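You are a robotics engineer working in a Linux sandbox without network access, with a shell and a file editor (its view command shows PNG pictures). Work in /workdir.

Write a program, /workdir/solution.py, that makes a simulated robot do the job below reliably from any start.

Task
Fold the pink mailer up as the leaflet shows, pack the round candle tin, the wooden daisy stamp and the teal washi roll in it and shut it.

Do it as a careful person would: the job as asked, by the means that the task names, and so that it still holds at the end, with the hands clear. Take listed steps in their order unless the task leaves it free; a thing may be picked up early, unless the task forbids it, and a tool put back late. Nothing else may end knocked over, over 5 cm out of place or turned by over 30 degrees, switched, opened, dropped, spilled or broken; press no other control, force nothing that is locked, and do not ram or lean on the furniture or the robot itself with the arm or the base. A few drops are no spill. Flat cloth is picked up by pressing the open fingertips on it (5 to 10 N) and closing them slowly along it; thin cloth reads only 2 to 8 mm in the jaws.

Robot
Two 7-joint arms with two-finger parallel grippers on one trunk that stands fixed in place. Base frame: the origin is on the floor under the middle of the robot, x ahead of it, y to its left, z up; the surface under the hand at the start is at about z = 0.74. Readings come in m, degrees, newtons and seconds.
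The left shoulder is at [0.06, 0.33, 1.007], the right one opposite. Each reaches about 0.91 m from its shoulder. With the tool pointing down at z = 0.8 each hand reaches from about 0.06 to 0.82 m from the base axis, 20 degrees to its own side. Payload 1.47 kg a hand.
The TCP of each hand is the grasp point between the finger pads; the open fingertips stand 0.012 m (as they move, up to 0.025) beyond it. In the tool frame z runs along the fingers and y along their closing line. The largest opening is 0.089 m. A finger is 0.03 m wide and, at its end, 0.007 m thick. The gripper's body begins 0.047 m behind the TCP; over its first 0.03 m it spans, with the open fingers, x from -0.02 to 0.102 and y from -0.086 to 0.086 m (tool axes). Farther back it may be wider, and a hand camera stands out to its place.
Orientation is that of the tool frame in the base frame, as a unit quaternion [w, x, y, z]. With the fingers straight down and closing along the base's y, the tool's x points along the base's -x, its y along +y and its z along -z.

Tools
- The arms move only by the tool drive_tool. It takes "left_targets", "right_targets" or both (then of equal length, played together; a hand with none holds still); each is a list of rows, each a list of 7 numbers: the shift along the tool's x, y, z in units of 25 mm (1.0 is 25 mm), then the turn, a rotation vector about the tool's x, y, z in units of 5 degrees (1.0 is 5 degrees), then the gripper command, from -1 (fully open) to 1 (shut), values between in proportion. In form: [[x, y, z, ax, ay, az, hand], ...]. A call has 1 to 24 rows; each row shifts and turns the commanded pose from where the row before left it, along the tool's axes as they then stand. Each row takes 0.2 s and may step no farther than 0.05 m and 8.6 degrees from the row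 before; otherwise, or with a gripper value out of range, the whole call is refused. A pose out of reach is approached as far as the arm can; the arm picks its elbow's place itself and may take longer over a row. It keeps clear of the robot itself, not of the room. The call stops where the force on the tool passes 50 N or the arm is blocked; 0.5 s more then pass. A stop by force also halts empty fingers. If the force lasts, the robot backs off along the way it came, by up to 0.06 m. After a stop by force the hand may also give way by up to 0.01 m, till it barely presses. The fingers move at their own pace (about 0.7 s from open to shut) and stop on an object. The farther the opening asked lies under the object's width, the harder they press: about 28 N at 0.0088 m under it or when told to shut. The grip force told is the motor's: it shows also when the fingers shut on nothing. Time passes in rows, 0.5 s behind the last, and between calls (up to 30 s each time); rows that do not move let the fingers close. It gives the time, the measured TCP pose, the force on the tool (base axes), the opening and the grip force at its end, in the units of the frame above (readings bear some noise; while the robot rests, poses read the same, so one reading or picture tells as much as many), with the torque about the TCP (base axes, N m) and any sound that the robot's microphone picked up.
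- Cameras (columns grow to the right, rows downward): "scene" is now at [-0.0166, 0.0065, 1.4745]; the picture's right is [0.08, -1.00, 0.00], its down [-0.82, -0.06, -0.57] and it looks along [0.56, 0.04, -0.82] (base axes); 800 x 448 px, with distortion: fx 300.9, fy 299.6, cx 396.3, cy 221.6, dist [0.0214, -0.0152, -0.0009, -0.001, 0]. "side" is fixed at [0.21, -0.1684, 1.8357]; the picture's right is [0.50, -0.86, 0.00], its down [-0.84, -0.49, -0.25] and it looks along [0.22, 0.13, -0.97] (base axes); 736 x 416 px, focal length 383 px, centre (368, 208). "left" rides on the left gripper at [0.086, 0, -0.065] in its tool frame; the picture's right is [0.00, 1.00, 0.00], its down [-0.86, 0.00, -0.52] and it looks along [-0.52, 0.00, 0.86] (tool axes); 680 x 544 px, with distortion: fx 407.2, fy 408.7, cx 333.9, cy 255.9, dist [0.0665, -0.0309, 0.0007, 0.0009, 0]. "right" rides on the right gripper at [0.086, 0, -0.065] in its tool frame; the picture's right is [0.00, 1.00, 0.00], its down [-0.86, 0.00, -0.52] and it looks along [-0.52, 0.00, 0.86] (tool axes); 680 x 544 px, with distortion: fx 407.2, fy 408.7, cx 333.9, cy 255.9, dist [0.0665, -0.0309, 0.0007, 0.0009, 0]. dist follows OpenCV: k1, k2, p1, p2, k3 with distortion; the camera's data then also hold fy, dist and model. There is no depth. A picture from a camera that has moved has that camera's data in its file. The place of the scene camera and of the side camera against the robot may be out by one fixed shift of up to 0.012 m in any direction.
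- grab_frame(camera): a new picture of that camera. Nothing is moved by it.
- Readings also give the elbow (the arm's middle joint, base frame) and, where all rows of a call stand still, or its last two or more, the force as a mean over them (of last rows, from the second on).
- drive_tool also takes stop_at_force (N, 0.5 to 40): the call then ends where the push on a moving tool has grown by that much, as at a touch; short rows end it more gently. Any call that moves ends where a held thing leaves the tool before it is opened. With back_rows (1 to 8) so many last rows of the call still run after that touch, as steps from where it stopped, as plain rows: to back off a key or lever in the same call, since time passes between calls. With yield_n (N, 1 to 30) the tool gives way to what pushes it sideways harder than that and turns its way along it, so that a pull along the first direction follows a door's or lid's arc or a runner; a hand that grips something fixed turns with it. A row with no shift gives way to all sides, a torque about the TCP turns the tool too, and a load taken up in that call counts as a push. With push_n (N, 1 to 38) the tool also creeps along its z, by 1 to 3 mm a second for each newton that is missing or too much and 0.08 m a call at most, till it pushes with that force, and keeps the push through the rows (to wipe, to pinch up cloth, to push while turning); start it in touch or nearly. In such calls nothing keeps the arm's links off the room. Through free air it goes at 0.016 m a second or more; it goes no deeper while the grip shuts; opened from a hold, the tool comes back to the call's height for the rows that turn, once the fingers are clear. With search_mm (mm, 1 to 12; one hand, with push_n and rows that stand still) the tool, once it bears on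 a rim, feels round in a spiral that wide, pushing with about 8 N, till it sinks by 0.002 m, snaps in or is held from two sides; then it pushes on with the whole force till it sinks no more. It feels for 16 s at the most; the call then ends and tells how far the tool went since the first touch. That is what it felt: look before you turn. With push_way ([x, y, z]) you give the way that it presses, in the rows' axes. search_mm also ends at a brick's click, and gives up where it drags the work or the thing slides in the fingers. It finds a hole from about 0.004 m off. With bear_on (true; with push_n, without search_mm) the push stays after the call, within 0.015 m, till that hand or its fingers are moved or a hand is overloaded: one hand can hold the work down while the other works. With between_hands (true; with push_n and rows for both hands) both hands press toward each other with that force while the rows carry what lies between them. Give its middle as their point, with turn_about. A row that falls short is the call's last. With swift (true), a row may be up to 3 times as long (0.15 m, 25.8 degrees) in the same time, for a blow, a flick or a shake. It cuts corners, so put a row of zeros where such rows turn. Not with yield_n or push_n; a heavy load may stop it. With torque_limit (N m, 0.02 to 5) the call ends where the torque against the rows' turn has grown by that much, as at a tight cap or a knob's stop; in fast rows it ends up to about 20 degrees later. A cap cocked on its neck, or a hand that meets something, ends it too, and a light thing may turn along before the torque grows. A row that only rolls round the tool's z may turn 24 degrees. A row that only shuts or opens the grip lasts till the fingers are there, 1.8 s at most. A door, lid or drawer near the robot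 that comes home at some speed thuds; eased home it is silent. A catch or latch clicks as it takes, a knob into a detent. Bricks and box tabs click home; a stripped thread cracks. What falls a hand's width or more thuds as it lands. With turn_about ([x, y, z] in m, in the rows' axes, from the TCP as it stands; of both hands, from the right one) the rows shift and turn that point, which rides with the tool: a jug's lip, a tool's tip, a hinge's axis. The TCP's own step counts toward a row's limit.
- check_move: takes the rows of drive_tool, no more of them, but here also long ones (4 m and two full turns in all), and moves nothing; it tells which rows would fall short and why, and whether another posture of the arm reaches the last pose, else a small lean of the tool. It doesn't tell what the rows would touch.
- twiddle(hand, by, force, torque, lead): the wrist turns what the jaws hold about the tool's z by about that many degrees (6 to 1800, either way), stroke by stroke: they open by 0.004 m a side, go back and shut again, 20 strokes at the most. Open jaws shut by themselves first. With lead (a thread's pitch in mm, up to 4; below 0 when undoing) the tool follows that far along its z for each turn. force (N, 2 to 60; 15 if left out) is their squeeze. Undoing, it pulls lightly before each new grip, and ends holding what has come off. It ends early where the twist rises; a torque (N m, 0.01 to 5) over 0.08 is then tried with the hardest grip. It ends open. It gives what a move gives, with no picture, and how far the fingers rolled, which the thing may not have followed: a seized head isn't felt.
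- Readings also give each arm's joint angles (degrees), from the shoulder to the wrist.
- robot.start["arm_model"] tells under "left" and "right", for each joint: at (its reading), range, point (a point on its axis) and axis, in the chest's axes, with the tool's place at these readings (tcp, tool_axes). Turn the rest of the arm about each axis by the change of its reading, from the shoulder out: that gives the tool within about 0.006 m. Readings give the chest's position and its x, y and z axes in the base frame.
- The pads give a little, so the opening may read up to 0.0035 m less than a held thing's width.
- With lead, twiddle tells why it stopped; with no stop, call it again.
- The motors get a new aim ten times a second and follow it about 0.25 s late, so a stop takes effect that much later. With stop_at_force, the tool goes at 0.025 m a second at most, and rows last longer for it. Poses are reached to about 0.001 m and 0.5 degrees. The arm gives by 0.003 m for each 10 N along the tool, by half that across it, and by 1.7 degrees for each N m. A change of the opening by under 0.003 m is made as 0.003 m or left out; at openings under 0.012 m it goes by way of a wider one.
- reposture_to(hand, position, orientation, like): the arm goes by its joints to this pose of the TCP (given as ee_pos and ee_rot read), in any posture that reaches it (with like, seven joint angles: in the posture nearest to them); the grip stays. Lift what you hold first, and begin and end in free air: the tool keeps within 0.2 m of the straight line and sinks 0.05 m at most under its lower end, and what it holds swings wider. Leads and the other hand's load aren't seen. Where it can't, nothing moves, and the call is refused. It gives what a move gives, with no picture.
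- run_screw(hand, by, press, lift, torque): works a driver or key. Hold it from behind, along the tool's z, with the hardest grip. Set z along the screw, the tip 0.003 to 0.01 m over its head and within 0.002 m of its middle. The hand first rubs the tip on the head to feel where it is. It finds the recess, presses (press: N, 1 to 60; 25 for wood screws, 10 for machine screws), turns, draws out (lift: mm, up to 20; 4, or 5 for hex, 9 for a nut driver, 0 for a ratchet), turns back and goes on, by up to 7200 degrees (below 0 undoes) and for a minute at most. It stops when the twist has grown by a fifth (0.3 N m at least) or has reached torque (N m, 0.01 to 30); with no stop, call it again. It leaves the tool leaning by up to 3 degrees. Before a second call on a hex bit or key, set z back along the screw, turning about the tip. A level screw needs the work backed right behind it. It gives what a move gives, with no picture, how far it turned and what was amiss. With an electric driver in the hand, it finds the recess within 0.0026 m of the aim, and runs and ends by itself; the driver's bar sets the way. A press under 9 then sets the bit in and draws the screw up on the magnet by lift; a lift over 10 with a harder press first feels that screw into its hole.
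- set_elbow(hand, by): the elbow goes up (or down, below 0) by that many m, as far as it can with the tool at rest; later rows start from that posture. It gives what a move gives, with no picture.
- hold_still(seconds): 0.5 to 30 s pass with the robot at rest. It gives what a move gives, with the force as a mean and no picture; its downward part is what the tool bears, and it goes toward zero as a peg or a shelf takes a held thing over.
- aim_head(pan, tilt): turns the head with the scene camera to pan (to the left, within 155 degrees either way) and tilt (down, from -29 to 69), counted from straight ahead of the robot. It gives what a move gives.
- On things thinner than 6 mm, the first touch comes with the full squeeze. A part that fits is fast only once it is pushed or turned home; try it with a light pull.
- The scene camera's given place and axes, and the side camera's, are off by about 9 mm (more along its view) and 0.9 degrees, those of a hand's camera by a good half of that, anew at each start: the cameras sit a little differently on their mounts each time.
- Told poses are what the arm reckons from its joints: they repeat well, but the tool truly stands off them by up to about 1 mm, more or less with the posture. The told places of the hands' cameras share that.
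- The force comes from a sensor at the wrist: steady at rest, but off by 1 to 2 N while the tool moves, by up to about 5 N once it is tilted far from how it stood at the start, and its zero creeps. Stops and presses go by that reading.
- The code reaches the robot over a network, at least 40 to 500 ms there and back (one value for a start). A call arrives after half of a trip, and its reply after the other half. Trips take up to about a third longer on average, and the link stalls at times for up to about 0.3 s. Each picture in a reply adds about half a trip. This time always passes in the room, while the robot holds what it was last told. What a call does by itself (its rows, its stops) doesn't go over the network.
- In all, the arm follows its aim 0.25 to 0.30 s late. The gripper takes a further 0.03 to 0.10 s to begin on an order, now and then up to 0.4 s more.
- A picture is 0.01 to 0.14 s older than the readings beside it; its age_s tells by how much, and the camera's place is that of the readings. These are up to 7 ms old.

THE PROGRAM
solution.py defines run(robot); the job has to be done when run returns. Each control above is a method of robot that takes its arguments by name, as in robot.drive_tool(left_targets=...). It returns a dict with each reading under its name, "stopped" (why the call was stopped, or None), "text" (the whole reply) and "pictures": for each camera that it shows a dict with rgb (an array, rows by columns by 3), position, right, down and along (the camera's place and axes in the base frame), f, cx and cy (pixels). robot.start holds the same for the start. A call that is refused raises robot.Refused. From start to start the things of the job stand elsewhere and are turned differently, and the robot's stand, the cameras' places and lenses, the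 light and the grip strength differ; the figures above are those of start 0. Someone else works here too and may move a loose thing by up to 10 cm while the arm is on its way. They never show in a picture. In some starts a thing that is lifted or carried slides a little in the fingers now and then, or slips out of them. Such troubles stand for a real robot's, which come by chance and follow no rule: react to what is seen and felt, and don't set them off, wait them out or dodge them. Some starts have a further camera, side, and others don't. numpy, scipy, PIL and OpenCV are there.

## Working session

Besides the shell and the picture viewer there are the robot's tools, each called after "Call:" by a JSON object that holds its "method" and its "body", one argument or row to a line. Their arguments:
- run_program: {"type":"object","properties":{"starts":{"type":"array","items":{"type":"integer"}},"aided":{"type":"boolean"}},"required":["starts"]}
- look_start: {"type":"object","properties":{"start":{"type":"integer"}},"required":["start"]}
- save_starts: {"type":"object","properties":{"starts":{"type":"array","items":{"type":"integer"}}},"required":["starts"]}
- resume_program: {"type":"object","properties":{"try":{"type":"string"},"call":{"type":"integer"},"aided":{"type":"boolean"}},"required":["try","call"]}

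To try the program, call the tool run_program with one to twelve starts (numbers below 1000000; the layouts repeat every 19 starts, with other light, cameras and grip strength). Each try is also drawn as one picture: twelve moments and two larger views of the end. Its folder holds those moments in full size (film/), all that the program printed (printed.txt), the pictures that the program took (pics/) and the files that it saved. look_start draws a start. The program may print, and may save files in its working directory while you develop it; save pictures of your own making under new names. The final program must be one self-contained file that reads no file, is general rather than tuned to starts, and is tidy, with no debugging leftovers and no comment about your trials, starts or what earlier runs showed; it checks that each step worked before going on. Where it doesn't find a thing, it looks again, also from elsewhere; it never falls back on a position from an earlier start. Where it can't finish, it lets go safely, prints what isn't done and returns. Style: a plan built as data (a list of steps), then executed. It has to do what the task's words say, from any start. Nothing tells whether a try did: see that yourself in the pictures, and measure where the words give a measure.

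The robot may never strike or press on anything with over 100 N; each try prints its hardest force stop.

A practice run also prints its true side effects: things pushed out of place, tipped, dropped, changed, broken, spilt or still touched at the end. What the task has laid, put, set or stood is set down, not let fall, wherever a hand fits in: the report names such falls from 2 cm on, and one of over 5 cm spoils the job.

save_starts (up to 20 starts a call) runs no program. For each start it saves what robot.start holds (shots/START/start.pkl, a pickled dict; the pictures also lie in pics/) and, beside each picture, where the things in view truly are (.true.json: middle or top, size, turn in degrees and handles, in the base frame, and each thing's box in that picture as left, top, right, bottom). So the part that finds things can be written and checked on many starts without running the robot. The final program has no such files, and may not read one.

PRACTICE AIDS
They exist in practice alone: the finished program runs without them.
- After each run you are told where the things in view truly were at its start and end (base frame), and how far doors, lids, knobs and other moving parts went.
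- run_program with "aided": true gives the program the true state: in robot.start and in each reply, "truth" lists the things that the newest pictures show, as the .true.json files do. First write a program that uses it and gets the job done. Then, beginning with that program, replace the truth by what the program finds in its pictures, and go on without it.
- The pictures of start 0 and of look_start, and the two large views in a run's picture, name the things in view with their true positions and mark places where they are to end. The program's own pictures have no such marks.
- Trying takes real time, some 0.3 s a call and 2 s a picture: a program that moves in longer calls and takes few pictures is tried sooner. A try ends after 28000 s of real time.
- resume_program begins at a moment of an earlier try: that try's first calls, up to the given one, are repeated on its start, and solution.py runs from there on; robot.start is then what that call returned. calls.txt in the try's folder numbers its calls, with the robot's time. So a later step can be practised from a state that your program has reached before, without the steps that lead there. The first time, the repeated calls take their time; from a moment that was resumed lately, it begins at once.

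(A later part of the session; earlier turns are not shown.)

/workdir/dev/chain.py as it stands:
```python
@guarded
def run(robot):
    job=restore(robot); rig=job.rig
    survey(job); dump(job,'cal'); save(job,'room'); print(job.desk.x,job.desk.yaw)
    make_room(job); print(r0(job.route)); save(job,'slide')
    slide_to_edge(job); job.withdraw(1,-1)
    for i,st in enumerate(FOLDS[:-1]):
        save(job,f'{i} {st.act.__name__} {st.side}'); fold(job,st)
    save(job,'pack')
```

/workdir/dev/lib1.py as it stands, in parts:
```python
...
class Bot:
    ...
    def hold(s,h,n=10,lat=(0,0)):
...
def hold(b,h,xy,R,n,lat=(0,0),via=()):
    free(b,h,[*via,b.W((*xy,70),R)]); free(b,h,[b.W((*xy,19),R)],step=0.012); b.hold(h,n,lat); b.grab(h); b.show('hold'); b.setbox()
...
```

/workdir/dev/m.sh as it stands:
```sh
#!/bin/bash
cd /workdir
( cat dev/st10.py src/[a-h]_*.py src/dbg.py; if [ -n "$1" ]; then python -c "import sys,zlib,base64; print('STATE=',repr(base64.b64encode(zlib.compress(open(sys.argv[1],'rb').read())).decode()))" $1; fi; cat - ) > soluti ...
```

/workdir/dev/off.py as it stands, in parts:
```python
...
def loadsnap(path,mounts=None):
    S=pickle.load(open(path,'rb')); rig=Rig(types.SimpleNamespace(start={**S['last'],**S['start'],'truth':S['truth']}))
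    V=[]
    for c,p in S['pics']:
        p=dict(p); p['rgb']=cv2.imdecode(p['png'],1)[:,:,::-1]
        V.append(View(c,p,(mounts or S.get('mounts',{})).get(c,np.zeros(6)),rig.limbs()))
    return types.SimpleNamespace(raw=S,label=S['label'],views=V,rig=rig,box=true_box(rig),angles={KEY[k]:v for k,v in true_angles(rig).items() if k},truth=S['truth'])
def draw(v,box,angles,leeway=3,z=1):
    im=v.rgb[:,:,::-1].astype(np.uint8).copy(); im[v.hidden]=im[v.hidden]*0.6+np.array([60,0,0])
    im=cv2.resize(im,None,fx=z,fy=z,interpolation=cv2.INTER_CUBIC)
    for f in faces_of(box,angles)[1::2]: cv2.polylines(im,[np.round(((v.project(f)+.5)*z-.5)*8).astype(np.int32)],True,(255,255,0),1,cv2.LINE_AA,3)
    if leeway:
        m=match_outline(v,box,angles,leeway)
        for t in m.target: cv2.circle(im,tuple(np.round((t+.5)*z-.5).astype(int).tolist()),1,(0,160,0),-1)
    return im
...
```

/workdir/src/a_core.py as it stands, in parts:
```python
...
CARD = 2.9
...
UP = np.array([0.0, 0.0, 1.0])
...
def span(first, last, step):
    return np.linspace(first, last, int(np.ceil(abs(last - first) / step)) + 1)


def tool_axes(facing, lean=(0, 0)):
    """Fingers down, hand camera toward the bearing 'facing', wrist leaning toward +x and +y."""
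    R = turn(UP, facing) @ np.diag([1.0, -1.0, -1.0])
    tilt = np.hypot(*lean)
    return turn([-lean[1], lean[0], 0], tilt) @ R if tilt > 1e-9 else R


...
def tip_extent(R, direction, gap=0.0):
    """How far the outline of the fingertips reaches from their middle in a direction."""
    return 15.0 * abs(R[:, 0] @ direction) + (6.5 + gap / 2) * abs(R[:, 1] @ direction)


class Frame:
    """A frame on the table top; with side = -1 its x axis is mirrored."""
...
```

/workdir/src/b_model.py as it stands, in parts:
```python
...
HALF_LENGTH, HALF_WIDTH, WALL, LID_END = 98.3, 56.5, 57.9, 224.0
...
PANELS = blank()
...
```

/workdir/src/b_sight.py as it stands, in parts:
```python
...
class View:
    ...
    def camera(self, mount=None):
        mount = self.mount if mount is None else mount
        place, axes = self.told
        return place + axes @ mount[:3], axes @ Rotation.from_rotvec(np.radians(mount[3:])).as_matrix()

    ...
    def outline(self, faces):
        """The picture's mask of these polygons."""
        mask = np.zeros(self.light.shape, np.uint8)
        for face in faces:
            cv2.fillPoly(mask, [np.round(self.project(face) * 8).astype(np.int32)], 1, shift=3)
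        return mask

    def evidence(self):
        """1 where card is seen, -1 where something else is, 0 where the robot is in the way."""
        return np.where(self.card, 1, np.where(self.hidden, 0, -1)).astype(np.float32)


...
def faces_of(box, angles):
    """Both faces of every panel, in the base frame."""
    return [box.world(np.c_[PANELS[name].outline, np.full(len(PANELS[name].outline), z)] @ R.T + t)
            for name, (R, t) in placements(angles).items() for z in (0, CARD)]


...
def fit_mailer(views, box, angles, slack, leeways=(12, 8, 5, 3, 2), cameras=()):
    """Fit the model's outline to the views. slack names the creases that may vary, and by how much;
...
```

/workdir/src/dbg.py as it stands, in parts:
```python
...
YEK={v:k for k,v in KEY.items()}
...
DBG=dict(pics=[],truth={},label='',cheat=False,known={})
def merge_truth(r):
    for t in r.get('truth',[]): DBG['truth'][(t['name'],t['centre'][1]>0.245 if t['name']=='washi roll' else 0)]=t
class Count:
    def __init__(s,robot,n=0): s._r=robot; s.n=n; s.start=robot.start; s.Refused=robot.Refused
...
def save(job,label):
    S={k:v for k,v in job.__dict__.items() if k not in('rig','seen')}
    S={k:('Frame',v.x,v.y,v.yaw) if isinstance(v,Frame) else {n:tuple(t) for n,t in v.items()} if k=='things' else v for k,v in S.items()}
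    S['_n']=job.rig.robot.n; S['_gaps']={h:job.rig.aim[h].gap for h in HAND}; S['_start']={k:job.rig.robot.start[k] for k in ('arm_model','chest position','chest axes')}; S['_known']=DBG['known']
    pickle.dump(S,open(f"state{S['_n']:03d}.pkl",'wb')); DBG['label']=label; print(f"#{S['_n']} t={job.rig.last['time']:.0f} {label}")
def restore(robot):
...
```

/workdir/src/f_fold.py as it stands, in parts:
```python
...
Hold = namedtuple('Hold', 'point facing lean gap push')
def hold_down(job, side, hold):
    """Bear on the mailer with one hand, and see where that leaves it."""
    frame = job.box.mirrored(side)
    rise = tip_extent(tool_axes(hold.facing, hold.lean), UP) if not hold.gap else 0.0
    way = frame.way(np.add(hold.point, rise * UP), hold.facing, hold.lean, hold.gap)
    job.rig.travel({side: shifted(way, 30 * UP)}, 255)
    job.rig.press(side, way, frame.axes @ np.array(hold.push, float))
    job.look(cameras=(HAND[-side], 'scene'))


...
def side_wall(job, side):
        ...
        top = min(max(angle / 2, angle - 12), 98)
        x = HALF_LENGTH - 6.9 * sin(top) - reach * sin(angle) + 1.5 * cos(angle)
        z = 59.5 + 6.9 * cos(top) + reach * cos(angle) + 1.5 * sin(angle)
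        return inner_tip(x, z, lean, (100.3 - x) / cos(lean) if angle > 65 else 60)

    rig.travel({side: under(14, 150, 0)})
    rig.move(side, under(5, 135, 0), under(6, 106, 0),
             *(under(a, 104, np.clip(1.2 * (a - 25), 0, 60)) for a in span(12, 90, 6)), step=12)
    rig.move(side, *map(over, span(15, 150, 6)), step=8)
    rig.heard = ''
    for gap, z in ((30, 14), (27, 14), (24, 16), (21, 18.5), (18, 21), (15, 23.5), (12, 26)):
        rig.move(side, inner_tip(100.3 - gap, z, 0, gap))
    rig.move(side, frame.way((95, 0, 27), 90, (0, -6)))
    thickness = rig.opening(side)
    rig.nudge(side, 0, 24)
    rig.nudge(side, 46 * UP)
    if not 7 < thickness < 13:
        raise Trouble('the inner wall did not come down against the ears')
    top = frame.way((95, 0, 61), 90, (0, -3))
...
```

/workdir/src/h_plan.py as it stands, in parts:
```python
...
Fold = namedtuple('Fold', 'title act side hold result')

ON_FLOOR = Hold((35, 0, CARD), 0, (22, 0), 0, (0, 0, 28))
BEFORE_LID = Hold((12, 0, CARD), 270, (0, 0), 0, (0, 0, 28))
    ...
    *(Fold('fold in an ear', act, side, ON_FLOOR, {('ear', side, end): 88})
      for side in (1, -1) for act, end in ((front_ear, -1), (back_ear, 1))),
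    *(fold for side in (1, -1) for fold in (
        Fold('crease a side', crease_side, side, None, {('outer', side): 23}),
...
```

Call:
{"method": "resume_program", "body": {
  "try": "071_start10",
  "call": 182,
  "aided": true
}}

```text
start 10: the program ran to its end; ended at 486 s after 61 calls; force stops 0; side effects: wj mailer is still touched; picture: runs/076_start10/film.png
truly, at the start (base frame, m): pink mailer middle [0.484, -0.014, 0.741], turned -90.0 degrees; round candle tin middle [0.559, -0.463, 0.751], turned 125.0 degrees; pink mailer inside top [0.488, -0.014, 0.743], turned -90.0 degrees; wooden daisy stamp middle [0.558, 0.318, 0.749], turned 98.0 degrees; washi roll middle [0.74, -0.199, 0.748], turned 161.0 degrees; pink mailer left outer wall middle [0.483, 0.114, 0.741], turned to -0.0 degrees (shut 90.0, open 0.0); pink mailer left wall top middle [0.483, 0.146, 0.741], turned to 0.0 degrees (shut 90.0, open 0.0); pink mailer left front ear middle [0.399, 0.106, 0.741], turned to -0.0 degrees (shut 90.0, open 0.0); pink mailer left inner wall middle [0.483, 0.178, 0.741], turned to 0.0 degrees (shut 90.0, open 0.0); pink mailer right inner wall middle [0.485, -0.205, 0.741], turned to 0.0 degrees (shut 90.0, open 0.0); washi roll middle [0.47, 0.26, 0.748], turned 0.0 degrees; pink mailer left back ear middle [0.567, 0.106, 0.741], turned to 0.0 degrees (shut 90.0, open 0.0); pink mailer right wall top middle [0.484, -0.174, 0.741], turned to 0.0 degrees (shut 90.0, open 0.0); pink mailer right front ear middle [0.4, -0.134, 0.741], turned to -0.0 degrees (shut 90.0, open 0.0); pink mailer front wall middle [0.399, -0.014, 0.741], turned to 0.0 degrees (shut 90.0, open 0.0); pink mailer right outer wall middle [0.484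, -0.141, 0.741], turned to -0.0 degrees (shut 90.0, open 0.0)
truly, at the end (base frame, m): pink mailer middle [0.49, -0.069, 0.741], turned -92.0 degrees; round candle tin middle [0.559, -0.463, 0.751], turned 125.0 degrees; pink mailer inside top [0.494, -0.069, 0.743], turned -92.0 degrees; wooden daisy stamp middle [0.558, 0.318, 0.749], turned 98.0 degrees; washi roll middle [0.73, -0.297, 0.748], turned 157.0 degrees; pink mailer right wall top middle [0.486, -0.164, 0.799], turned to 94.0 degrees (shut 90.0, open 0.0); pink mailer left front ear middle [0.461, 0.032, 0.77], turned to 77.6 degrees (shut 90.0, open 0.0); pink mailer left back ear middle [0.527, 0.028, 0.77], turned to 81.6 degrees (shut 90.0, open 0.0); pink mailer front wall middle [0.432, -0.067, 0.77], turned to 88.1 degrees (shut 90.0, open 0.0); pink mailer right outer wall middle [0.486, -0.168, 0.771], turned to 89.5 degrees (shut 90.0, open 0.0); pink mailer right inner wall middle [0.486, -0.16, 0.771], turned to 85.3 degrees (shut 90.0, open 0.0); pink mailer back wall middle [0.547, -0.071, 0.771], turned to 87.9 degrees (shut 90.0, open 0.0); pink mailer right front ear middle [0.453, -0.163, 0.77], turned to 89.5 degrees (shut 90.0, open 0.0); pink mailer right back ear middle [0.519, -0.165, 0.77], turned to 89.5 degrees (shut 90.0, open 0.0); pink mailer left outer wall middle [0.495, 0.058, 0.742], turned to 0.0 degrees (shut 90.0, open 0.0); pink mailer right lid wing middle [0.576, -0.181, 0.845], turned to 0.8 degrees (shut 90.0, open 0.0)
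truly, parts that move: pink mailer left outer wall turns from 90 (shut) to 0 (open) degrees: -0 at the start, -0 to -0 on the way, 0 at the end; pink mailer left wall top turns from 90 (shut) to 0 (open) degrees: 0 at the start, 0 to 0 on the way, -0 at the end; pink mailer left front ear turns from 90 (shut) to 0 (open) degrees: -0 at the start, -0 to 77.6 on the way, 77.6 at the end; pink mailer left inner wall turns from 90 (shut) to 0 (open) degrees: 0 at the start, 0 to 0 on the way, -0 at the end; pink mailer right inner wall turns from 90 (shut) to 0 (open) degrees: 0 at the start, 0 to 99.4 on the way, 85.3 at the end; pink mailer left back ear turns from 90 (shut) to 0 (open) degrees: 0 at the start, 0 to 81.7 on the way, 81.6 at the end; pink mailer right wall top turns from 90 (shut) to 0 (open) degrees: 0 at the start, 0 to 98.3 on the way, 94 at the end; pink mailer right front ear turns from 90 (shut) to 0 (open) degrees: -0 at the start, -0 to 90 on the way, 89.5 at the end
 #188 [492, -69, -91] err [0.9, -2.3, 0.1] F=87 B=76 
    oR tR iR F B eRF eRB
#191 0 0 -0 87 76 84 84 [94, 80, 21] [0, -1, 0] 0 [0.0, 0.0, 0.0] [-1, -1, 28] [0.9, -2.3, 0.1]
#192 0 0 -0 87 92 84 84 [95, 61, 22] [0, 5, 0] 0 [0.0, -0.0, -0.1] [-1, -2, 29] [0.8, -0.3, 1.1]
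#193 0 0 -0 87 90 nan 84 [150, 83, 51] [0, -1, 0] 0 [0.0, 0.0, -0.0] [-1, -1, 29] [0.8, -0.3, 1.1]
 #200 [490, -69, -92] err [-0.8, -1.6, 0.0]  
 #211 [490, -69, -92] err [-1.1, -1.9, -0.6] oR=20 
#211 t=424 side
 #217 [490, -69, -92] err [-0.0, -2.1, -0.6] F=90 B=86 
#219 46 5 4 89 86 85 83 [184, 1, 63] [1, 1, -1] 20 [0.0, 0.0, -0.0] [0, 0, 28] [-0.0, -2.1, -0.6]
#220 88 7 6 88 85 89 89 [121, 1, 85] [1, 0, 0] 60 [0.0, 0.0, 0.0] [1, 0, 28] [-0.0, -2.1, -0.6]
#221 90 42 13 88 85 90 90 [83, 2, 69] [2, -1, 1] 60 [0.0, 0.1, 0.0] [0, 0, 28] [-0.0, -2.1, -0.6]
#222 90 91 11 88 85 90 90 [76, 1, 42] [0, 1, 2] 52 [-0.0, 0.1, 0.0] [0, 0, 28] [-0.0, -2.1, -0.6]
#223 90 98 52 88 86 90 90 [84, 1, 19] [-1, 0, 2] 32 [0.0, 0.1, 0.0] [0, 0, 28] [-0.0, -2.1, -0.6]
#224 90 98 57 88 86 90 90 [85, 0, 15] [-1, -1, 1] 30 [-0.0, 0.1, 0.0] [0, 0, 28] [-0.0, -2.1, -0.6]
#225 90 98 60 88 86 90 90 [86, 1, 15] [-1, 1, 0] 27 [0.0, 0.0, -0.0] [0, 0, 28] [-0.0, -2.1, -0.6]
#229 89 92 70 88 86 89 89 [88, 0, 17] [1, 2, 1] 24 [0.1, 0.0, 0.0] [-1, -1, 29] [-0.0, -2.1, -0.6]
#232 88 89 68 88 86 89 89 [89, 0, 20] [-1, 0, 1] 30 [0.0, 0.1, 0.0] [-3, -2, 32] [-1.0, -2.1, -0.6]
#233 89 85 81 88 86 89 89 [91, 0, 20] [1, 2, -4] 20 [0.1, 0.1, -0.0] [-3, -3, 32] [-1.0, -2.1, -0.6]
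#234 89 76 95 88 86 89 89 [93, 0, 23] [1, 0, -3] 16 [0.1, 0.0, 0.0] [-3, -2, 32] [-1.0, -2.1, -0.6]
   >> #236 heard: click, click
#237 90 80 99 88 88 90 90 [94, 0, 27] [2, 1, 0] 11 [0.0, -0.0, 0.0] [-5, -3, 33] [-0.0, -2.1, -0.6]
#238 90 81 99 88 88 90 90 [95, -1, 27] [2, 2, 0] 10 [0.1, -0.1, 0.1] [-5, -3, 33] [-0.0, -2.1, -0.6]
#239 90 81 98 88 88 90 90 [95, -1, 27] [0, 0, 0] 24 [0.0, 0.0, 0.0] [-5, -3, 33] [-0.0, -2.1, -0.6]
#240 90 81 98 88 88 90 90 [94, 0, 73] [0, 0, 0] 24 [0.0, 0.0, 0.0] [-5, -3, 33] [-0.0, -2.1, -0.6]
#241 90 81 98 88 88 90 90 [94, 0, 72] [0, 0, 0] 0 [0.0, 0.0, 0.0] [-5, -3, 33] [-0.0, -2.1, -0.6]
#242 90 94 86 88 88 90 90 [93, 0, 61] [-2, 1, 26] 0 [-0.3, 0.0, -0.0] [-4, -2, 32] [-0.0, -2.1, -0.6]
#243 90 94 85 88 88 90 90 [94, 0, 82] [0, 0, 0] 0 [0.0, 0.0, 0.0] [-5, -3, 33] [-0.0, -2.1, -0.6]
```

```bash
cd /workdir && python - <<'E'
p='src/f_fold.py'; s=open(p).read()
s=s.replace("((30, 14), (27, 14), (24, 16), (21, 18.5), (18, 21), (15, 23.5), (12, 26))","((33, 13), (30, 14), (27, 16), (24, 18), (21, 20), (18, 22.5), (15, 25), (12, 27))")
s=s.replace("*map(over, span(15, 150, 6))","*map(over, span(15, 144, 6))")
s=s.replace('''    rise = tip_extent(tool_axes(hold.facing, hold.lean), UP) if not hold.gap else 0.0
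''','''    rise = tip_extent(tool_axes(hold.facing, hold.lean), UP, hold.gap) if hold.point[2] < WALL else 0.0
''')
open(p,'w').write(s)
p='src/h_plan.py'; s=open(p).read()
s=s.replace("ON_FLOOR = Hold((35, 0, CARD), 0, (22, 0), 0, (0, 0, 28))","ON_FLOOR = Hold((35, 0, CARD), 0, (22, 0), 13, (0, 0, 24))")
s=s.replace('''      for side in (1, -1) for act, end in ((front_ear, -1), (back_ear, 1))),
''','''      for side in (-1, 1) for act, end in ((front_ear, -1), (back_ear, 1))),
    Fold('right the back wall', right_back_wall, 1, ON_FLOOR, {'back': 90}),
''')
open(p,'w').write(s)
p='src/dbg.py'; s=open(p).read()
s=s.replace('''            merge_truth(r)
''','''            merge_truth(r)
            if r.get('stopped') and 'left the tool' in r['stopped']: print('   LEFT',s.n,r['stopped'][11:32])
''')
s=s.replace("r['stopped'][11:32])","r['stopped'][11:32])")
s=s.replace("""DBG['label']=label; print(f"#{S['_n']} t={job.rig.last['time']:.0f} {label}")""","""DBG['label']=label; print(f"#{S['_n']} {label}",end='')""")
open(p,'w').write(s)
E
dev/m.sh < dev/chain.py
```

```text
(no output)
```

Call:
{"method": "run_program", "body": {
  "starts": [2,9],
  "aided": true
}}

```text
start 2: the program ran to its end; ended at 732 s after 387 calls; force stops 0; side effects: none; picture: runs/077_start2/film.png
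truly, at the start (base frame, m): pink mailer middle [0.568, 0.226, 0.741], turned -72.0 degrees; round candle tin middle [0.714, -0.148, 0.751], turned -16.0 degrees; pink mailer inside top [0.571, 0.228, 0.743], turned -72.0 degrees; wooden daisy stamp middle [0.685, 0.548, 0.749], turned 164.0 degrees; washi roll middle [0.531, -0.097, 0.748], turned -130.0 degrees; pink mailer left front ear middle [0.451, 0.315, 0.741], turned to -0.0 degrees (shut 90.0, open 0.0); pink mailer left outer wall middle [0.529, 0.348, 0.741], turned to -0.0 degrees (shut 90.0, open 0.0); pink mailer left wall top middle [0.519, 0.379, 0.741], turned to 0.0 degrees (shut 90.0, open 0.0); pink mailer left inner wall middle [0.51, 0.409, 0.741], turned to 0.0 degrees (shut 90.0, open 0.0); pink mailer front wall middle [0.486, 0.201, 0.741], turned to 0.0 degrees (shut 90.0, open 0.0); pink mailer left back ear middle [0.612, 0.366, 0.741], turned to 0.0 degrees (shut 90.0, open 0.0); washi roll middle [0.57, 0.46, 0.748], turned 0.0 degrees; pink mailer right front ear middle [0.524, 0.087, 0.741], turned to -0.0 degrees (shut 90.0, open 0.0); pink mailer back wall middle [0.649, 0.252, 0.741], turned to -0.0 degrees (shut 90.0, open 0.0); pink mailer right inner wall middle [0.626, 0.044, 0.741], turned to 0.0 degrees (shut 90.0, open 0.0); pink mailer right wall top middle [0.616, 0.074, 0.741], turned to 0.0 degrees (shut 90.0, open 0.0)
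truly, at the end (base frame, m): pink mailer middle [0.53, 0.033, 0.741], turned -92.0 degrees; round candle tin middle [0.709, -0.271, 0.751], turned -16.0 degrees; pink mailer inside top [0.534, 0.033, 0.743], turned -92.0 degrees; wooden daisy stamp middle [0.685, 0.548, 0.749], turned 164.0 degrees; washi roll middle [0.53, -0.27, 0.748], turned -130.0 degrees; pink mailer right lid wing middle [0.598, -0.057, 0.858], turned to 89.4 degrees (shut 90.0, open 0.0); pink mailer left lid wing middle [0.604, 0.117, 0.858], turned to 90.0 degrees (shut 90.0, open 0.0); pink mailer left wall top middle [0.533, 0.128, 0.799], turned to 93.0 degrees (shut 90.0, open 0.0); pink mailer right wall top middle [0.527, -0.062, 0.799], turned to 92.0 degrees (shut 90.0, open 0.0); pink mailer tuck flap middle [0.641, 0.029, 0.914], turned to 52.3 degrees (shut 90.0, open 0.0); pink mailer left outer wall middle [0.533, 0.131, 0.771], turned to 89.5 degrees (shut 90.0, open 0.0); pink mailer right outer wall middle [0.527, -0.066, 0.771], turned to 89.5 degrees (shut 90.0, open 0.0); pink mailer right back ear middle [0.559, -0.063, 0.769], turned to 89.5 degrees (shut 90.0, open 0.0); pink mailer left back ear middle [0.565, 0.127, 0.769], turned to 89.5 degrees (shut 90.0, open 0.0); pink mailer left inner wall middle [0.533, 0.124, 0.771], turned to 86.3 degrees (shut 90.0, open 0.0); pink mailer right inner wall middle [0.527, -0.059, 0.771], turned to 87.3 degrees (shut 90.0, open 0.0)
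truly, parts that move: pink mailer left front ear turns from 90 (shut) to 0 (open) degrees: -0 at the start, -72.8 to 158.2 on the way, 89.5 at the end; pink mailer left outer wall turns from 90 (shut) to 0 (open) degrees: -0 at the start, -0 to 90 on the way, 89.5 at the end; pink mailer left wall top turns from 90 (shut) to 0 (open) degrees: 0 at the start, 0 to 98.9 on the way, 93 at the end; pink mailer left inner wall turns from 90 (shut) to 0 (open) degrees: 0 at the start, 0 to 108 on the way, 86.3 at the end; pink mailer front wall turns from 90 (shut) to 0 (open) degrees: 0 at the start, 0 to 159.6 on the way, 90.3 at the end; pink mailer left back ear turns from 90 (shut) to 0 (open) degrees: 0 at the start, -65.3 to 168.9 on the way, 89.5 at the end; pink mailer right front ear turns from 90 (shut) to 0 (open) degrees: -0 at the start, -72.8 to 155.7 on the way, 89.5 at the end; pink mailer back wall turns from 90 (shut) to 0 (open) degrees: -0 at the start, -0 to 156.9 on the way, 89.3 at the end
49, 740] s=0.62 ('err', [1, -1, 0], '')
   tin right [709, -272, 740] s=0.64 ('err', [0, -1, 0], '')
   roll right [532, -97, 740] s=0.85 ('err', [1, 0, 0], '')
   roll right [531, -271, 740] s=0.83 ('err', [1, -1, 0], '')
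[[-242, 160, 17], [-199, 140, 18], [-96, 140, 2], [-35, 139, 0]]
#41 slide #47 [548, 167, -75] err [0.1, -0.4, 0.1]  
 #57 [546, 109, -85] err [0.1, 0.6, -0.6]  
 #65 [548, 47, -90] err [0.5, -0.4, -0.2]  
#70 0 front_wall 1 #80 [548, 46, -90] err [0.2, -0.7, 0.1]  
 #97 [548, 46, -90] err [-0.4, 0.6, -0.1] eRF=-34 eLF=-34 F=86 
#97 1 crease_back 1 #105 [548, 46, -90] err [-0.3, 0.9, 0.1]  
 #119 [532, 36, -90] err [0.5, -1.5, -0.8] F=84(99) 
#119 2 back_wall 1 #127 [529, 35, -90] err [-0.6, 1.1, -0.4] F=84(99) B=16 
 #147 [528, 36, -91] err [0.3, 0.0, -0.2] eRB=-36 eLB=-36 lid=-31 
#147 3 front_ear -1 #153 [528, 36, -91] err [-0.3, 0.5, -0.1] B=88 
 #165 [528, 35, -91] err [-0.0, 0.4, -0.7] eLF=81 
#165 4 back_ear -1 #171 [528, 35, -91] err [-0.3, 1.2, -0.5] F=77 
 #183 [525, 34, -90] err [-0.4, 1.3, -0.1] eLB=88(94) 
#183 5 front_ear 1 #190 [525, 34, -90] err [-0.3, 2.6, -0.5] B=80 
 #202 [525, 34, -90] err [-0.2, 1.5, -0.1] eRF=83(92) 
#202 6 back_ear 1 #208 [525, 34, -90] err [-0.3, 2.5, -0.4] eRF=83(92) 
 #222 [527, 35, -90] err [0.9, 1.3, -0.2] eRB=81(91) eRF=82(92) 
#222 7 right_back_wall 1 #228 [527, 34, -90] err [-0.4, 2.1, -0.6] F=81 B=77 eRF=82(92) eRB=81(91) 
   LEFT 236 row 5 (left hand): th
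 #241 [528, 35, -91] err [0.6, 0.3, -0.6] eRB=81(91) eRF=82(92) 
#241 8 crease_side 1 #252 [529, 33, -92] err [0.4, 1.1, 0.1] eRB=80(91) eRF=83(92) oR=20 
#252 9 side_wall 1 #258 [529, 33, -92] err [0.0, 2.0, -0.3] F=87 B=84 eRF=83(92) eRB=80(91) 
   LEFT 262 row 1 (right hand): t
   >> #276 heard: click, click
 #285 [529, 33, -92] err [-0.0, 1.0, 0.0] tR=92 oR=90 eRB=90 iR=87 eRF=90 
#285 10 crease_side -1 #296 [530, 32, -92] err [-0.5, 1.4, -0.1] eLB=88(94) 
#296 11 side_wall -1 #302 [530, 32, -92] err [-1.0, 1.1, -0.1] F=90 B=88 eLB=88(94) 
   >> #318 heard: click, click
 #325 [530, 33, -92] err [-0.2, 1.0, -0.3] tL=93 oL=90 iL=86 
#325 12 wing 1 #332 [530, 33, -92] err [-0.4, 2.2, -0.8] eLF=90(83) 
 #345 [530, 33, -92] err [0.1, 1.1, -0.1] wR=89(96) lid=-27 
#345 13 wing -1 #352 [530, 33, -92] err [0.2, 0.6, -0.2] eLF=90(82) 
 #365 [530, 33, -92] err [0.2, 1.0, -0.2] wR=89(97) wL=90(96) 
#365 14 tuck_flap 1 #373 [530, 33, -92] err [-0.2, 1.4, -0.2] eLF=90(82) 
 #387 [530, 33, -92] err [0.0, 1.4, -0.2] wR=89(96) tuck=52(59) 
#387 pack

start 9: the program ran to its end; ended at 861 s after 391 calls; force stops 0; side effects: none; picture: runs/077_start9/film.png
truly, at the start (base frame, m): pink mailer middle [0.549, 0.147, 0.741], turned 51.0 degrees; round candle tin middle [0.352, -0.011, 0.751], turned -62.0 degrees; pink mailer inside top [0.546, 0.149, 0.743], turned 51.0 degrees; wooden daisy stamp middle [0.468, 0.546, 0.749], turned -15.0 degrees; washi roll middle [0.454, -0.148, 0.748], turned -155.0 degrees; pink mailer right lid wing middle [0.485, 0.338, 0.741], turned to 0.0 degrees (shut 90.0, open 0.0); pink mailer right back ear middle [0.559, 0.293, 0.741], turned to 0.0 degrees (shut 90.0, open 0.0); washi roll middle [0.42, 0.46,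 0.748], turned 0.0 degrees; pink mailer lid middle [0.418, 0.253, 0.741], turned to -0.0 degrees (shut 90.0, open 0.0); pink mailer left front ear middle [0.539, 0.0, 0.741], turned to -0.0 degrees (shut 90.0, open 0.0); pink mailer tuck flap middle [0.355, 0.304, 0.741], turned to -0.0 degrees (shut 90.0, open 0.0); pink mailer back wall middle [0.483, 0.201, 0.741], turned to -0.0 degrees (shut 90.0, open 0.0); pink mailer left inner wall middle [0.428, -0.002, 0.741], turned to 0.0 degrees (shut 90.0, open 0.0); pink mailer left wall top middle [0.448, 0.023, 0.741], turned to 0.0 degrees (shut 90.0, open 0.0); pink mailer right outer wall middle [0.629, 0.246, 0.741], turned to -0.0 degrees (shut 90.0, open 0.0); pink mailer left outer wall middle [0.469, 0.048, 0.741], turned to -0.0 degrees (shut 90.0, open 0.0)
truly, at the end (base frame, m): pink mailer middle [0.491, 0.021, 0.741], turned -92.0 degrees; round candle tin middle [0.356, -0.282, 0.751], turned -62.0 degrees; pink mailer inside top [0.495, 0.021, 0.743], turned -92.0 degrees; wooden daisy stamp middle [0.468, 0.546, 0.749], turned -15.0 degrees; washi roll middle [0.454, -0.283, 0.748], turned -158.0 degrees; pink mailer right lid wing middle [0.559, -0.068, 0.858], turned to 90.1 degrees (shut 90.0, open 0.0); pink mailer left lid wing middle [0.564, 0.106, 0.858], turned to 90.0 degrees (shut 90.0, open 0.0); pink mailer left wall top middle [0.494, 0.117, 0.799], turned to 94.6 degrees (shut 90.0, open 0.0); pink mailer right wall top middle [0.489, -0.074, 0.799], turned to 91.5 degrees (shut 90.0, open 0.0); pink mailer tuck flap middle [0.601, 0.018, 0.915], turned to 51.6 degrees (shut 90.0, open 0.0); pink mailer left outer wall middle [0.494, 0.12, 0.771], turned to 89.5 degrees (shut 90.0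, open 0.0); pink mailer right outer wall middle [0.489, -0.077, 0.771], turned to 89.5 degrees (shut 90.0, open 0.0); pink mailer right back ear middle [0.521, -0.075, 0.769], turned to 89.5 degrees (shut 90.0, open 0.0); pink mailer left back ear middle [0.526, 0.116, 0.769], turned to 89.5 degrees (shut 90.0, open 0.0); pink mailer left inner wall middle [0.494, 0.113, 0.77], turned to 84.7 degrees (shut 90.0, open 0.0); pink mailer right inner wall middle [0.489, -0.07, 0.771], turned to 87.8 degrees (shut 90.0, open 0.0)
truly, parts that move: pink mailer right lid wing turns from 90 (shut) to 0 (open) degrees: 0 at the start, 0 to 172 on the way, 90.1 at the end; pink mailer right back ear turns from 90 (shut) to 0 (open) degrees: 0 at the start, -66.3 to 157.4 on the way, 89.5 at the end; pink mailer lid turns from 90 (shut) to 0 (open) degrees: -0 at the start, -65.9 to 8.9 on the way, -33 at the end; pink mailer left front ear turns from 90 (shut) to 0 (open) degrees: -0 at the start, -75.9 to 165.1 on the way, 89.5 at the end; pink mailer tuck flap turns from 90 (shut) to 0 (open) degrees: -0 at the start, -0 to 107.3 on the way, 51.6 at the end; pink mailer back wall turns from 90 (shut) to 0 (open) degrees: -0 at the start, -0 to 157.2 on the way, 89.4 at the end; pink mailer left inner wall turns from 90 (shut) to 0 (open) degrees: 0 at the start, 0 to 99.2 on the way, 84.7 at the end; pink mailer left wall top turns from 90 (shut) to 0 (open) degrees: 0 at the start, 0 to 99.3 on the way, 94.6 at the end
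')
   roll right [454, -284, 740] s=0.84 ('err', [0, -1, 0], '')
[[-180, 194, 141], [-118, 212, 91], [-48, 180, 22], [-20, 139, 0]]
#41 slide #48 [543, 82, 22] err [-0.4, -0.2, 0.1]  
 #55 [526, 47, 0] err [-0.5, 0.3, 0.1]  
 #62 [508, 23, -19] err [0.1, -0.1, -0.2]  
 #69 [478, 14, -43] err [0.1, -0.5, 0.5]  
 #76 [427, 12, -74] err [0.3, 0.3, 0.5]  
 #82 [400, 16, -89] err [-0.2, -0.8, 0.6]  
#84 0 front_wall 1 #90 [400, 16, -89] err [1.2, -0.6, 0.9]  
 #109 [400, 16, -88] err [0.3, 0.4, -0.2] eRF=-38 eLF=-38 
#109 1 crease_back 1 #115 [400, 16, -88] err [1.0, 0.4, -0.1] F=90 
 #128 [494, 23, -90] err [0.2, -1.4, 0.2] F=87(100) 
#128 2 back_wall 1 #135 [492, 23, -90] err [0.9, -0.4, 0.2] F=87(99) B=15 
 #155 [491, 23, -91] err [0.3, -0.1, 0.6] eLB=-37 eRB=-37 lid=-31 
#155 3 front_ear -1 #161 [491, 23, -91] err [-0.6, 0.6, 0.9] B=89 
 #173 [494, 21, -92] err [-0.4, 0.3, -0.2] eLF=85(91) 
#173 4 back_ear -1 #179 [494, 21, -92] err [-0.9, 1.0, 0.1] F=81 
 #191 [493, 21, -92] err [-0.2, 0.7, 0.4] eLB=83(91) 
#191 5 front_ear 1 #197 [493, 21, -92] err [0.7, 1.2, 0.1] eLB=83(91) B=80 
 #209 [493, 21, -92] err [0.1, 0.6, 0.4] eLB=83(91) eRF=86 
#209 6 back_ear 1 #215 [493, 21, -92] err [1.1, 1.3, 0.2] eLB=83(91) 
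 #227 [493, 21, -92] err [0.0, 0.4, 0.4] eRB=84(91) eLB=83(91) 
#227 7 right_back_wall 1 #233 [493, 21, -92] err [0.9, 0.8, 0.3] eLB=83(91) B=76 eRB=84(91) 
 #245 [492, 21, -92] err [0.1, 0.3, -0.0] eRB=84(91) eLB=83(91) 
#245 8 crease_side 1 #256 [492, 21, -92] err [-0.3, 0.8, 0.2] eRB=84(91) eLB=83(91) 
#256 9 side_wall 1 #262 [492, 21, -92] err [0.7, 1.3, -0.0] eLB=83(91) F=90 B=86 eRB=84(91) 
   >> #278 heard: click, click
 #285 [491, 21, -92] err [-0.2, 0.9, 0.2] tR=92 oR=90 eLB=83(91) eRB=90 iR=88 eRF=90 
#285 10 crease_side -1 #296 [492, 21, -92] err [-0.6, 0.5, 0.4] eLB=82(91) eLF=85(91) 
#296 11 side_wall -1 #302 [492, 21, -92] err [-0.7, 1.2, 0.7] eLF=85(91) eLB=82(91) 
   LEFT 308 row 1 (left hand): th
   LEFT 313 row 1 (left hand): th
   LEFT 314 row 1 (left hand): th
   >> #318 heard: click, click
 #330 [491, 21, -92] err [-0.7, 1.1, 0.5] tL=95 oL=90 eLB=90 iL=85 
#330 12 wing 1 #337 [491, 21, -92] err [-0.6, 1.8, 0.0] B=89 eLF=90 
 #350 [491, 21, -92] err [-0.8, 1.0, 0.5] wR=90(99) 
#350 13 wing -1 #357 [491, 21, -92] err [-0.9, 1.5, 0.9]  
 #370 [491, 21, -92] err [-1.0, 0.8, 0.6] wR=90(98) wL=90(95) 
#370 14 tuck_flap 1 #377 [491, 21, -92] err [-0.7, 0.5, 0.6]  
 #391 [491, 21, -92] err [-0.9, 0.9, 0.5] wR=90(98) tuck=52(56) 
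#391 pack
```

```bash
cd /workdir && cat > /tmp/b.py <<'E'
exec(open('/workdir/dev/off.py').read())
def overlap(views,box,angles):
    faces=faces_of(box,angles)
    return [float((v.outline(faces)*v.evidence()).sum()*(np.linalg.norm(box.origin-v.camera()[0])/v.focal[0])**2) for v in views]
run=sys.argv[1]; fs=sorted(glob.glob(f'/workdir/runs/{run}/look*.pkl')); prev=None
for f in fs:
    s=loadsnap(f); R=s.raw
    if R['expected']:
        out=[]
        for snap in (s,prev):
            sc=[]
            for hyp in ({**R['angles0'],**R['expected']},R['angles0']):
                t=time.process_time()
                slack={n:20.0 if n in R['expected'] else 3.0 for n,p in PANELS.items() if p.parent}
                fit=fit_mailer(snap.views,Frame(*(R['box0'] if snap is s else prev.raw['box0'])),hyp,slack); sc.append((sum(overlap(snap.views,fit.box,fit.angles)),fit.agreement,[round(fit.angles[k]) for k in R['expected']]))
            out.append(f'{sc[0][0]-sc[1][0]:6.0f} {sc[0][1]:.2f}/{sc[1][1]:.2f} {sc[0][2]} {sc[1][2]}')
        print(f[-7:-4],R['label'][:18].ljust(18),' || '.join(out),f'{time.process_time()-t:.1f}s',flush=True)
    if len(s.views)==3: prev=s
E
python /tmp/b.py 077_start2; python /tmp/b.py 077_start9
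```

```text
097 0 front_wall 1      24543 0.90/0.74 [90, -34, -34] [-29, 8, -3] || -15789 0.65/0.88 [63, -32, -25] [0, -2, 0] 0.2s
119 1 crease_back 1         6 0.53/0.53 [0] [0] ||    -11 0.90/0.90 [0] [0] 0.2s
147 2 back_wall 1       80605 0.83/0.60 [90, -32, -37, -34] [22, 14, 12, 10] || -99656 0.18/0.56 [92, -35, -28, -28] [0, -1, -1, 0] 0.2s
165 3 front_ear -1       3751 0.84/0.78 [84] [-24] ||  -3654 0.81/0.84 [88] [-33] 0.2s
183 4 back_ear -1        3704 0.87/0.81 [94] [-35] ||  -2645 0.83/0.85 [91] [-34] 0.2s
202 5 front_ear 1        3576 0.91/0.85 [92] [-26] ||  -3420 0.88/0.88 [88] [-31] 0.2s
222 6 back_ear 1         3836 0.87/0.82 [91] [-37] ||  -3685 0.86/0.91 [86] [-37] 0.2s
241 7 right_back_wall     -25 0.88/0.88 [91] [91] ||     32 0.87/0.87 [79] [79] 0.2s
252 8 crease_side 1         5 0.83/0.83 [23] [23] ||     14 0.87/0.87 [1] [1] 0.2s
285 9 side_wall 1       34854 0.89/0.69 [91, 92, 87] [23, -1, -1] || -33468 0.66/0.82 [95, 93, 87] [20, 2, 3] 0.2s
296 10 crease_side -1       4 0.91/0.91 [21] [21] ||     31 0.90/0.90 [2] [2] 0.2s
325 11 side_wall -1     36046 0.90/0.70 [91, 93, 87] [22, -1, -1] || -34042 0.71/0.90 [99, 92, 87] [21, 0, -1] 0.2s
345 12 wing 1           10560 0.82/0.80 [96, -28] [-3, -31] || -10813 0.81/0.90 [84, -34] [1, -35] 0.2s
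365 13 wing -1          12190 0.86/0.80 [96, -28] [-1, -29] ||  -7467 0.78/0.83 [56, -28] [4, -28] 0.2s
387 14 tuck_flap 1        334 0.84/0.85 [59, -36] [56, -36] ||    -50 0.86/0.88 [8, -29] [6, -29] 0.2s
109 0 front_wall 1      26949 0.90/0.77 [93, -38, -41] [-18, -14, -13] || -22909 0.64/0.87 [68, -42, -24] [1, 0, -1] 0.2s
128 1 crease_back 1       109 0.54/0.53 [0] [0] ||      4 0.91/0.91 [0] [0] 0.2s
155 2 back_wall 1       85040 0.89/0.58 [90, -32, -36, -36] [22, 11, -2, 19] || -103961 0.16/0.55 [94, -35, -26, -26] [0, 0, -1, 0] 0.2s
173 3 front_ear -1       3040 0.88/0.82 [91] [-22] ||  -3443 0.87/0.89 [88] [-39] 0.2s
191 4 back_ear -1        3912 0.89/0.83 [91] [-37] ||  -2720 0.85/0.88 [89] [-36] 0.2s
209 5 front_ear 1        3185 0.92/0.87 [89] [-19] ||  -3513 0.90/0.90 [88] [-37] 0.2s
227 6 back_ear 1         4265 0.93/0.86 [91] [-36] ||  -3577 0.88/0.92 [87] [-37] 0.2s
245 7 right_back_wall     -18 0.89/0.89 [91] [91] ||     34 0.92/0.92 [77] [77] 0.2s
256 8 crease_side 1        -6 0.94/0.94 [23] [23] ||    -34 0.89/0.89 [2] [2] 0.2s
285 9 side_wall 1       35044 0.94/0.71 [90, 93, 87] [25, -1, -1] || -35421 0.72/0.93 [95, 92, 87] [22, 0, -1] 0.1s
296 10 crease_side -1      49 0.93/0.93 [23] [23] ||     77 0.94/0.94 [2] [1] 0.2s
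330 11 side_wall -1     34844 0.94/0.74 [92, 93, 87] [23, -1, -1] || -33369 0.73/0.93 [97, 92, 87] [23, 0, -2] 0.2s
350 12 wing 1           11537 0.93/0.85 [99, -27] [-4, -28] || -10655 0.85/0.95 [88, -33] [2, -33] 0.2s
370 13 wing -1          12163 0.94/0.85 [95, -28] [-4, -28] ||  -9159 0.84/0.93 [77, -27] [1, -27] 0.2s
391 14 tuck_flap 1       -247 0.93/0.92 [56, -34] [56, -34] ||   -140 0.94/0.94 [4, -28] [2, -28] 0.2s
```

```bash
cd /workdir && cat > /tmp/c.py <<'E'
exec(open('/workdir/dev/off.py').read())
s=loadsnap(sys.argv[1]); R=s.raw; print(R['expected'],R['box0'],{YEK[k]:round(v) for k,v in R['angles0'].items()},{YEK[k]:round(v) for k,v in s.angles.items()})
hyp={**R['angles0'],**(R['expected'] or {})}
slack={n:20.0 if n in (R['expected'] or {}) else 3.0 for n,p in PANELS.items() if p.parent}
fit=fit_mailer(s.views,Frame(*R['box0']),hyp,slack); print({YEK[k]:round(v) for k,v in fit.angles.items()},fit.agreement)
ims=[draw(v,fit.box,fit.angles) for v in s.views]
cv2.imwrite('/workdir/v/a.png',np.hstack([cv2.resize(i,None,fx=460/i.shape[0],fy=460/i.shape[0]) if i.shape[1]<700 else cv2.resize(i[130:360,280:520],None,fx=2,fy=2) for i in ims]))
E
rm -f v/a.png; python /tmp/c.py runs/077_start9/look128.pkl
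```

```text
{'back': 18} (np.float64(494.9109917861995), np.float64(20.798295213523318), np.float64(-89.75)) {'F': 93, 'eRF': -38, 'eLF': -42, 'B': 0, 'lid': 0, 'tuck': 0, 'eRB': 0, 'oR': 1, 'tR': 0, 'iR': 0, 'wR': 0, 'eLB': 0, 'oL': 0, 'tL': 0, 'iL': 0, 'wL': 0} {'eLF': -38, 'eRF': -38, 'iL': 0, 'iR': 0, 'tL': 0, 'tR': 0, 'oL': 0, 'oR': 0, 'eLB': 0, 'eRB': 0, 'F': 87}
{'F': 100, 'eRF': -38, 'eLF': -42, 'B': 0, 'lid': -1, 'tuck': 1, 'eRB': -1, 'oR': 2, 'tR': 1, 'iR': 1, 'wR': 0, 'eLB': 0, 'oL': 2, 'tL': 1, 'iL': 1, 'wL': 1} 0.5391156462585034
```

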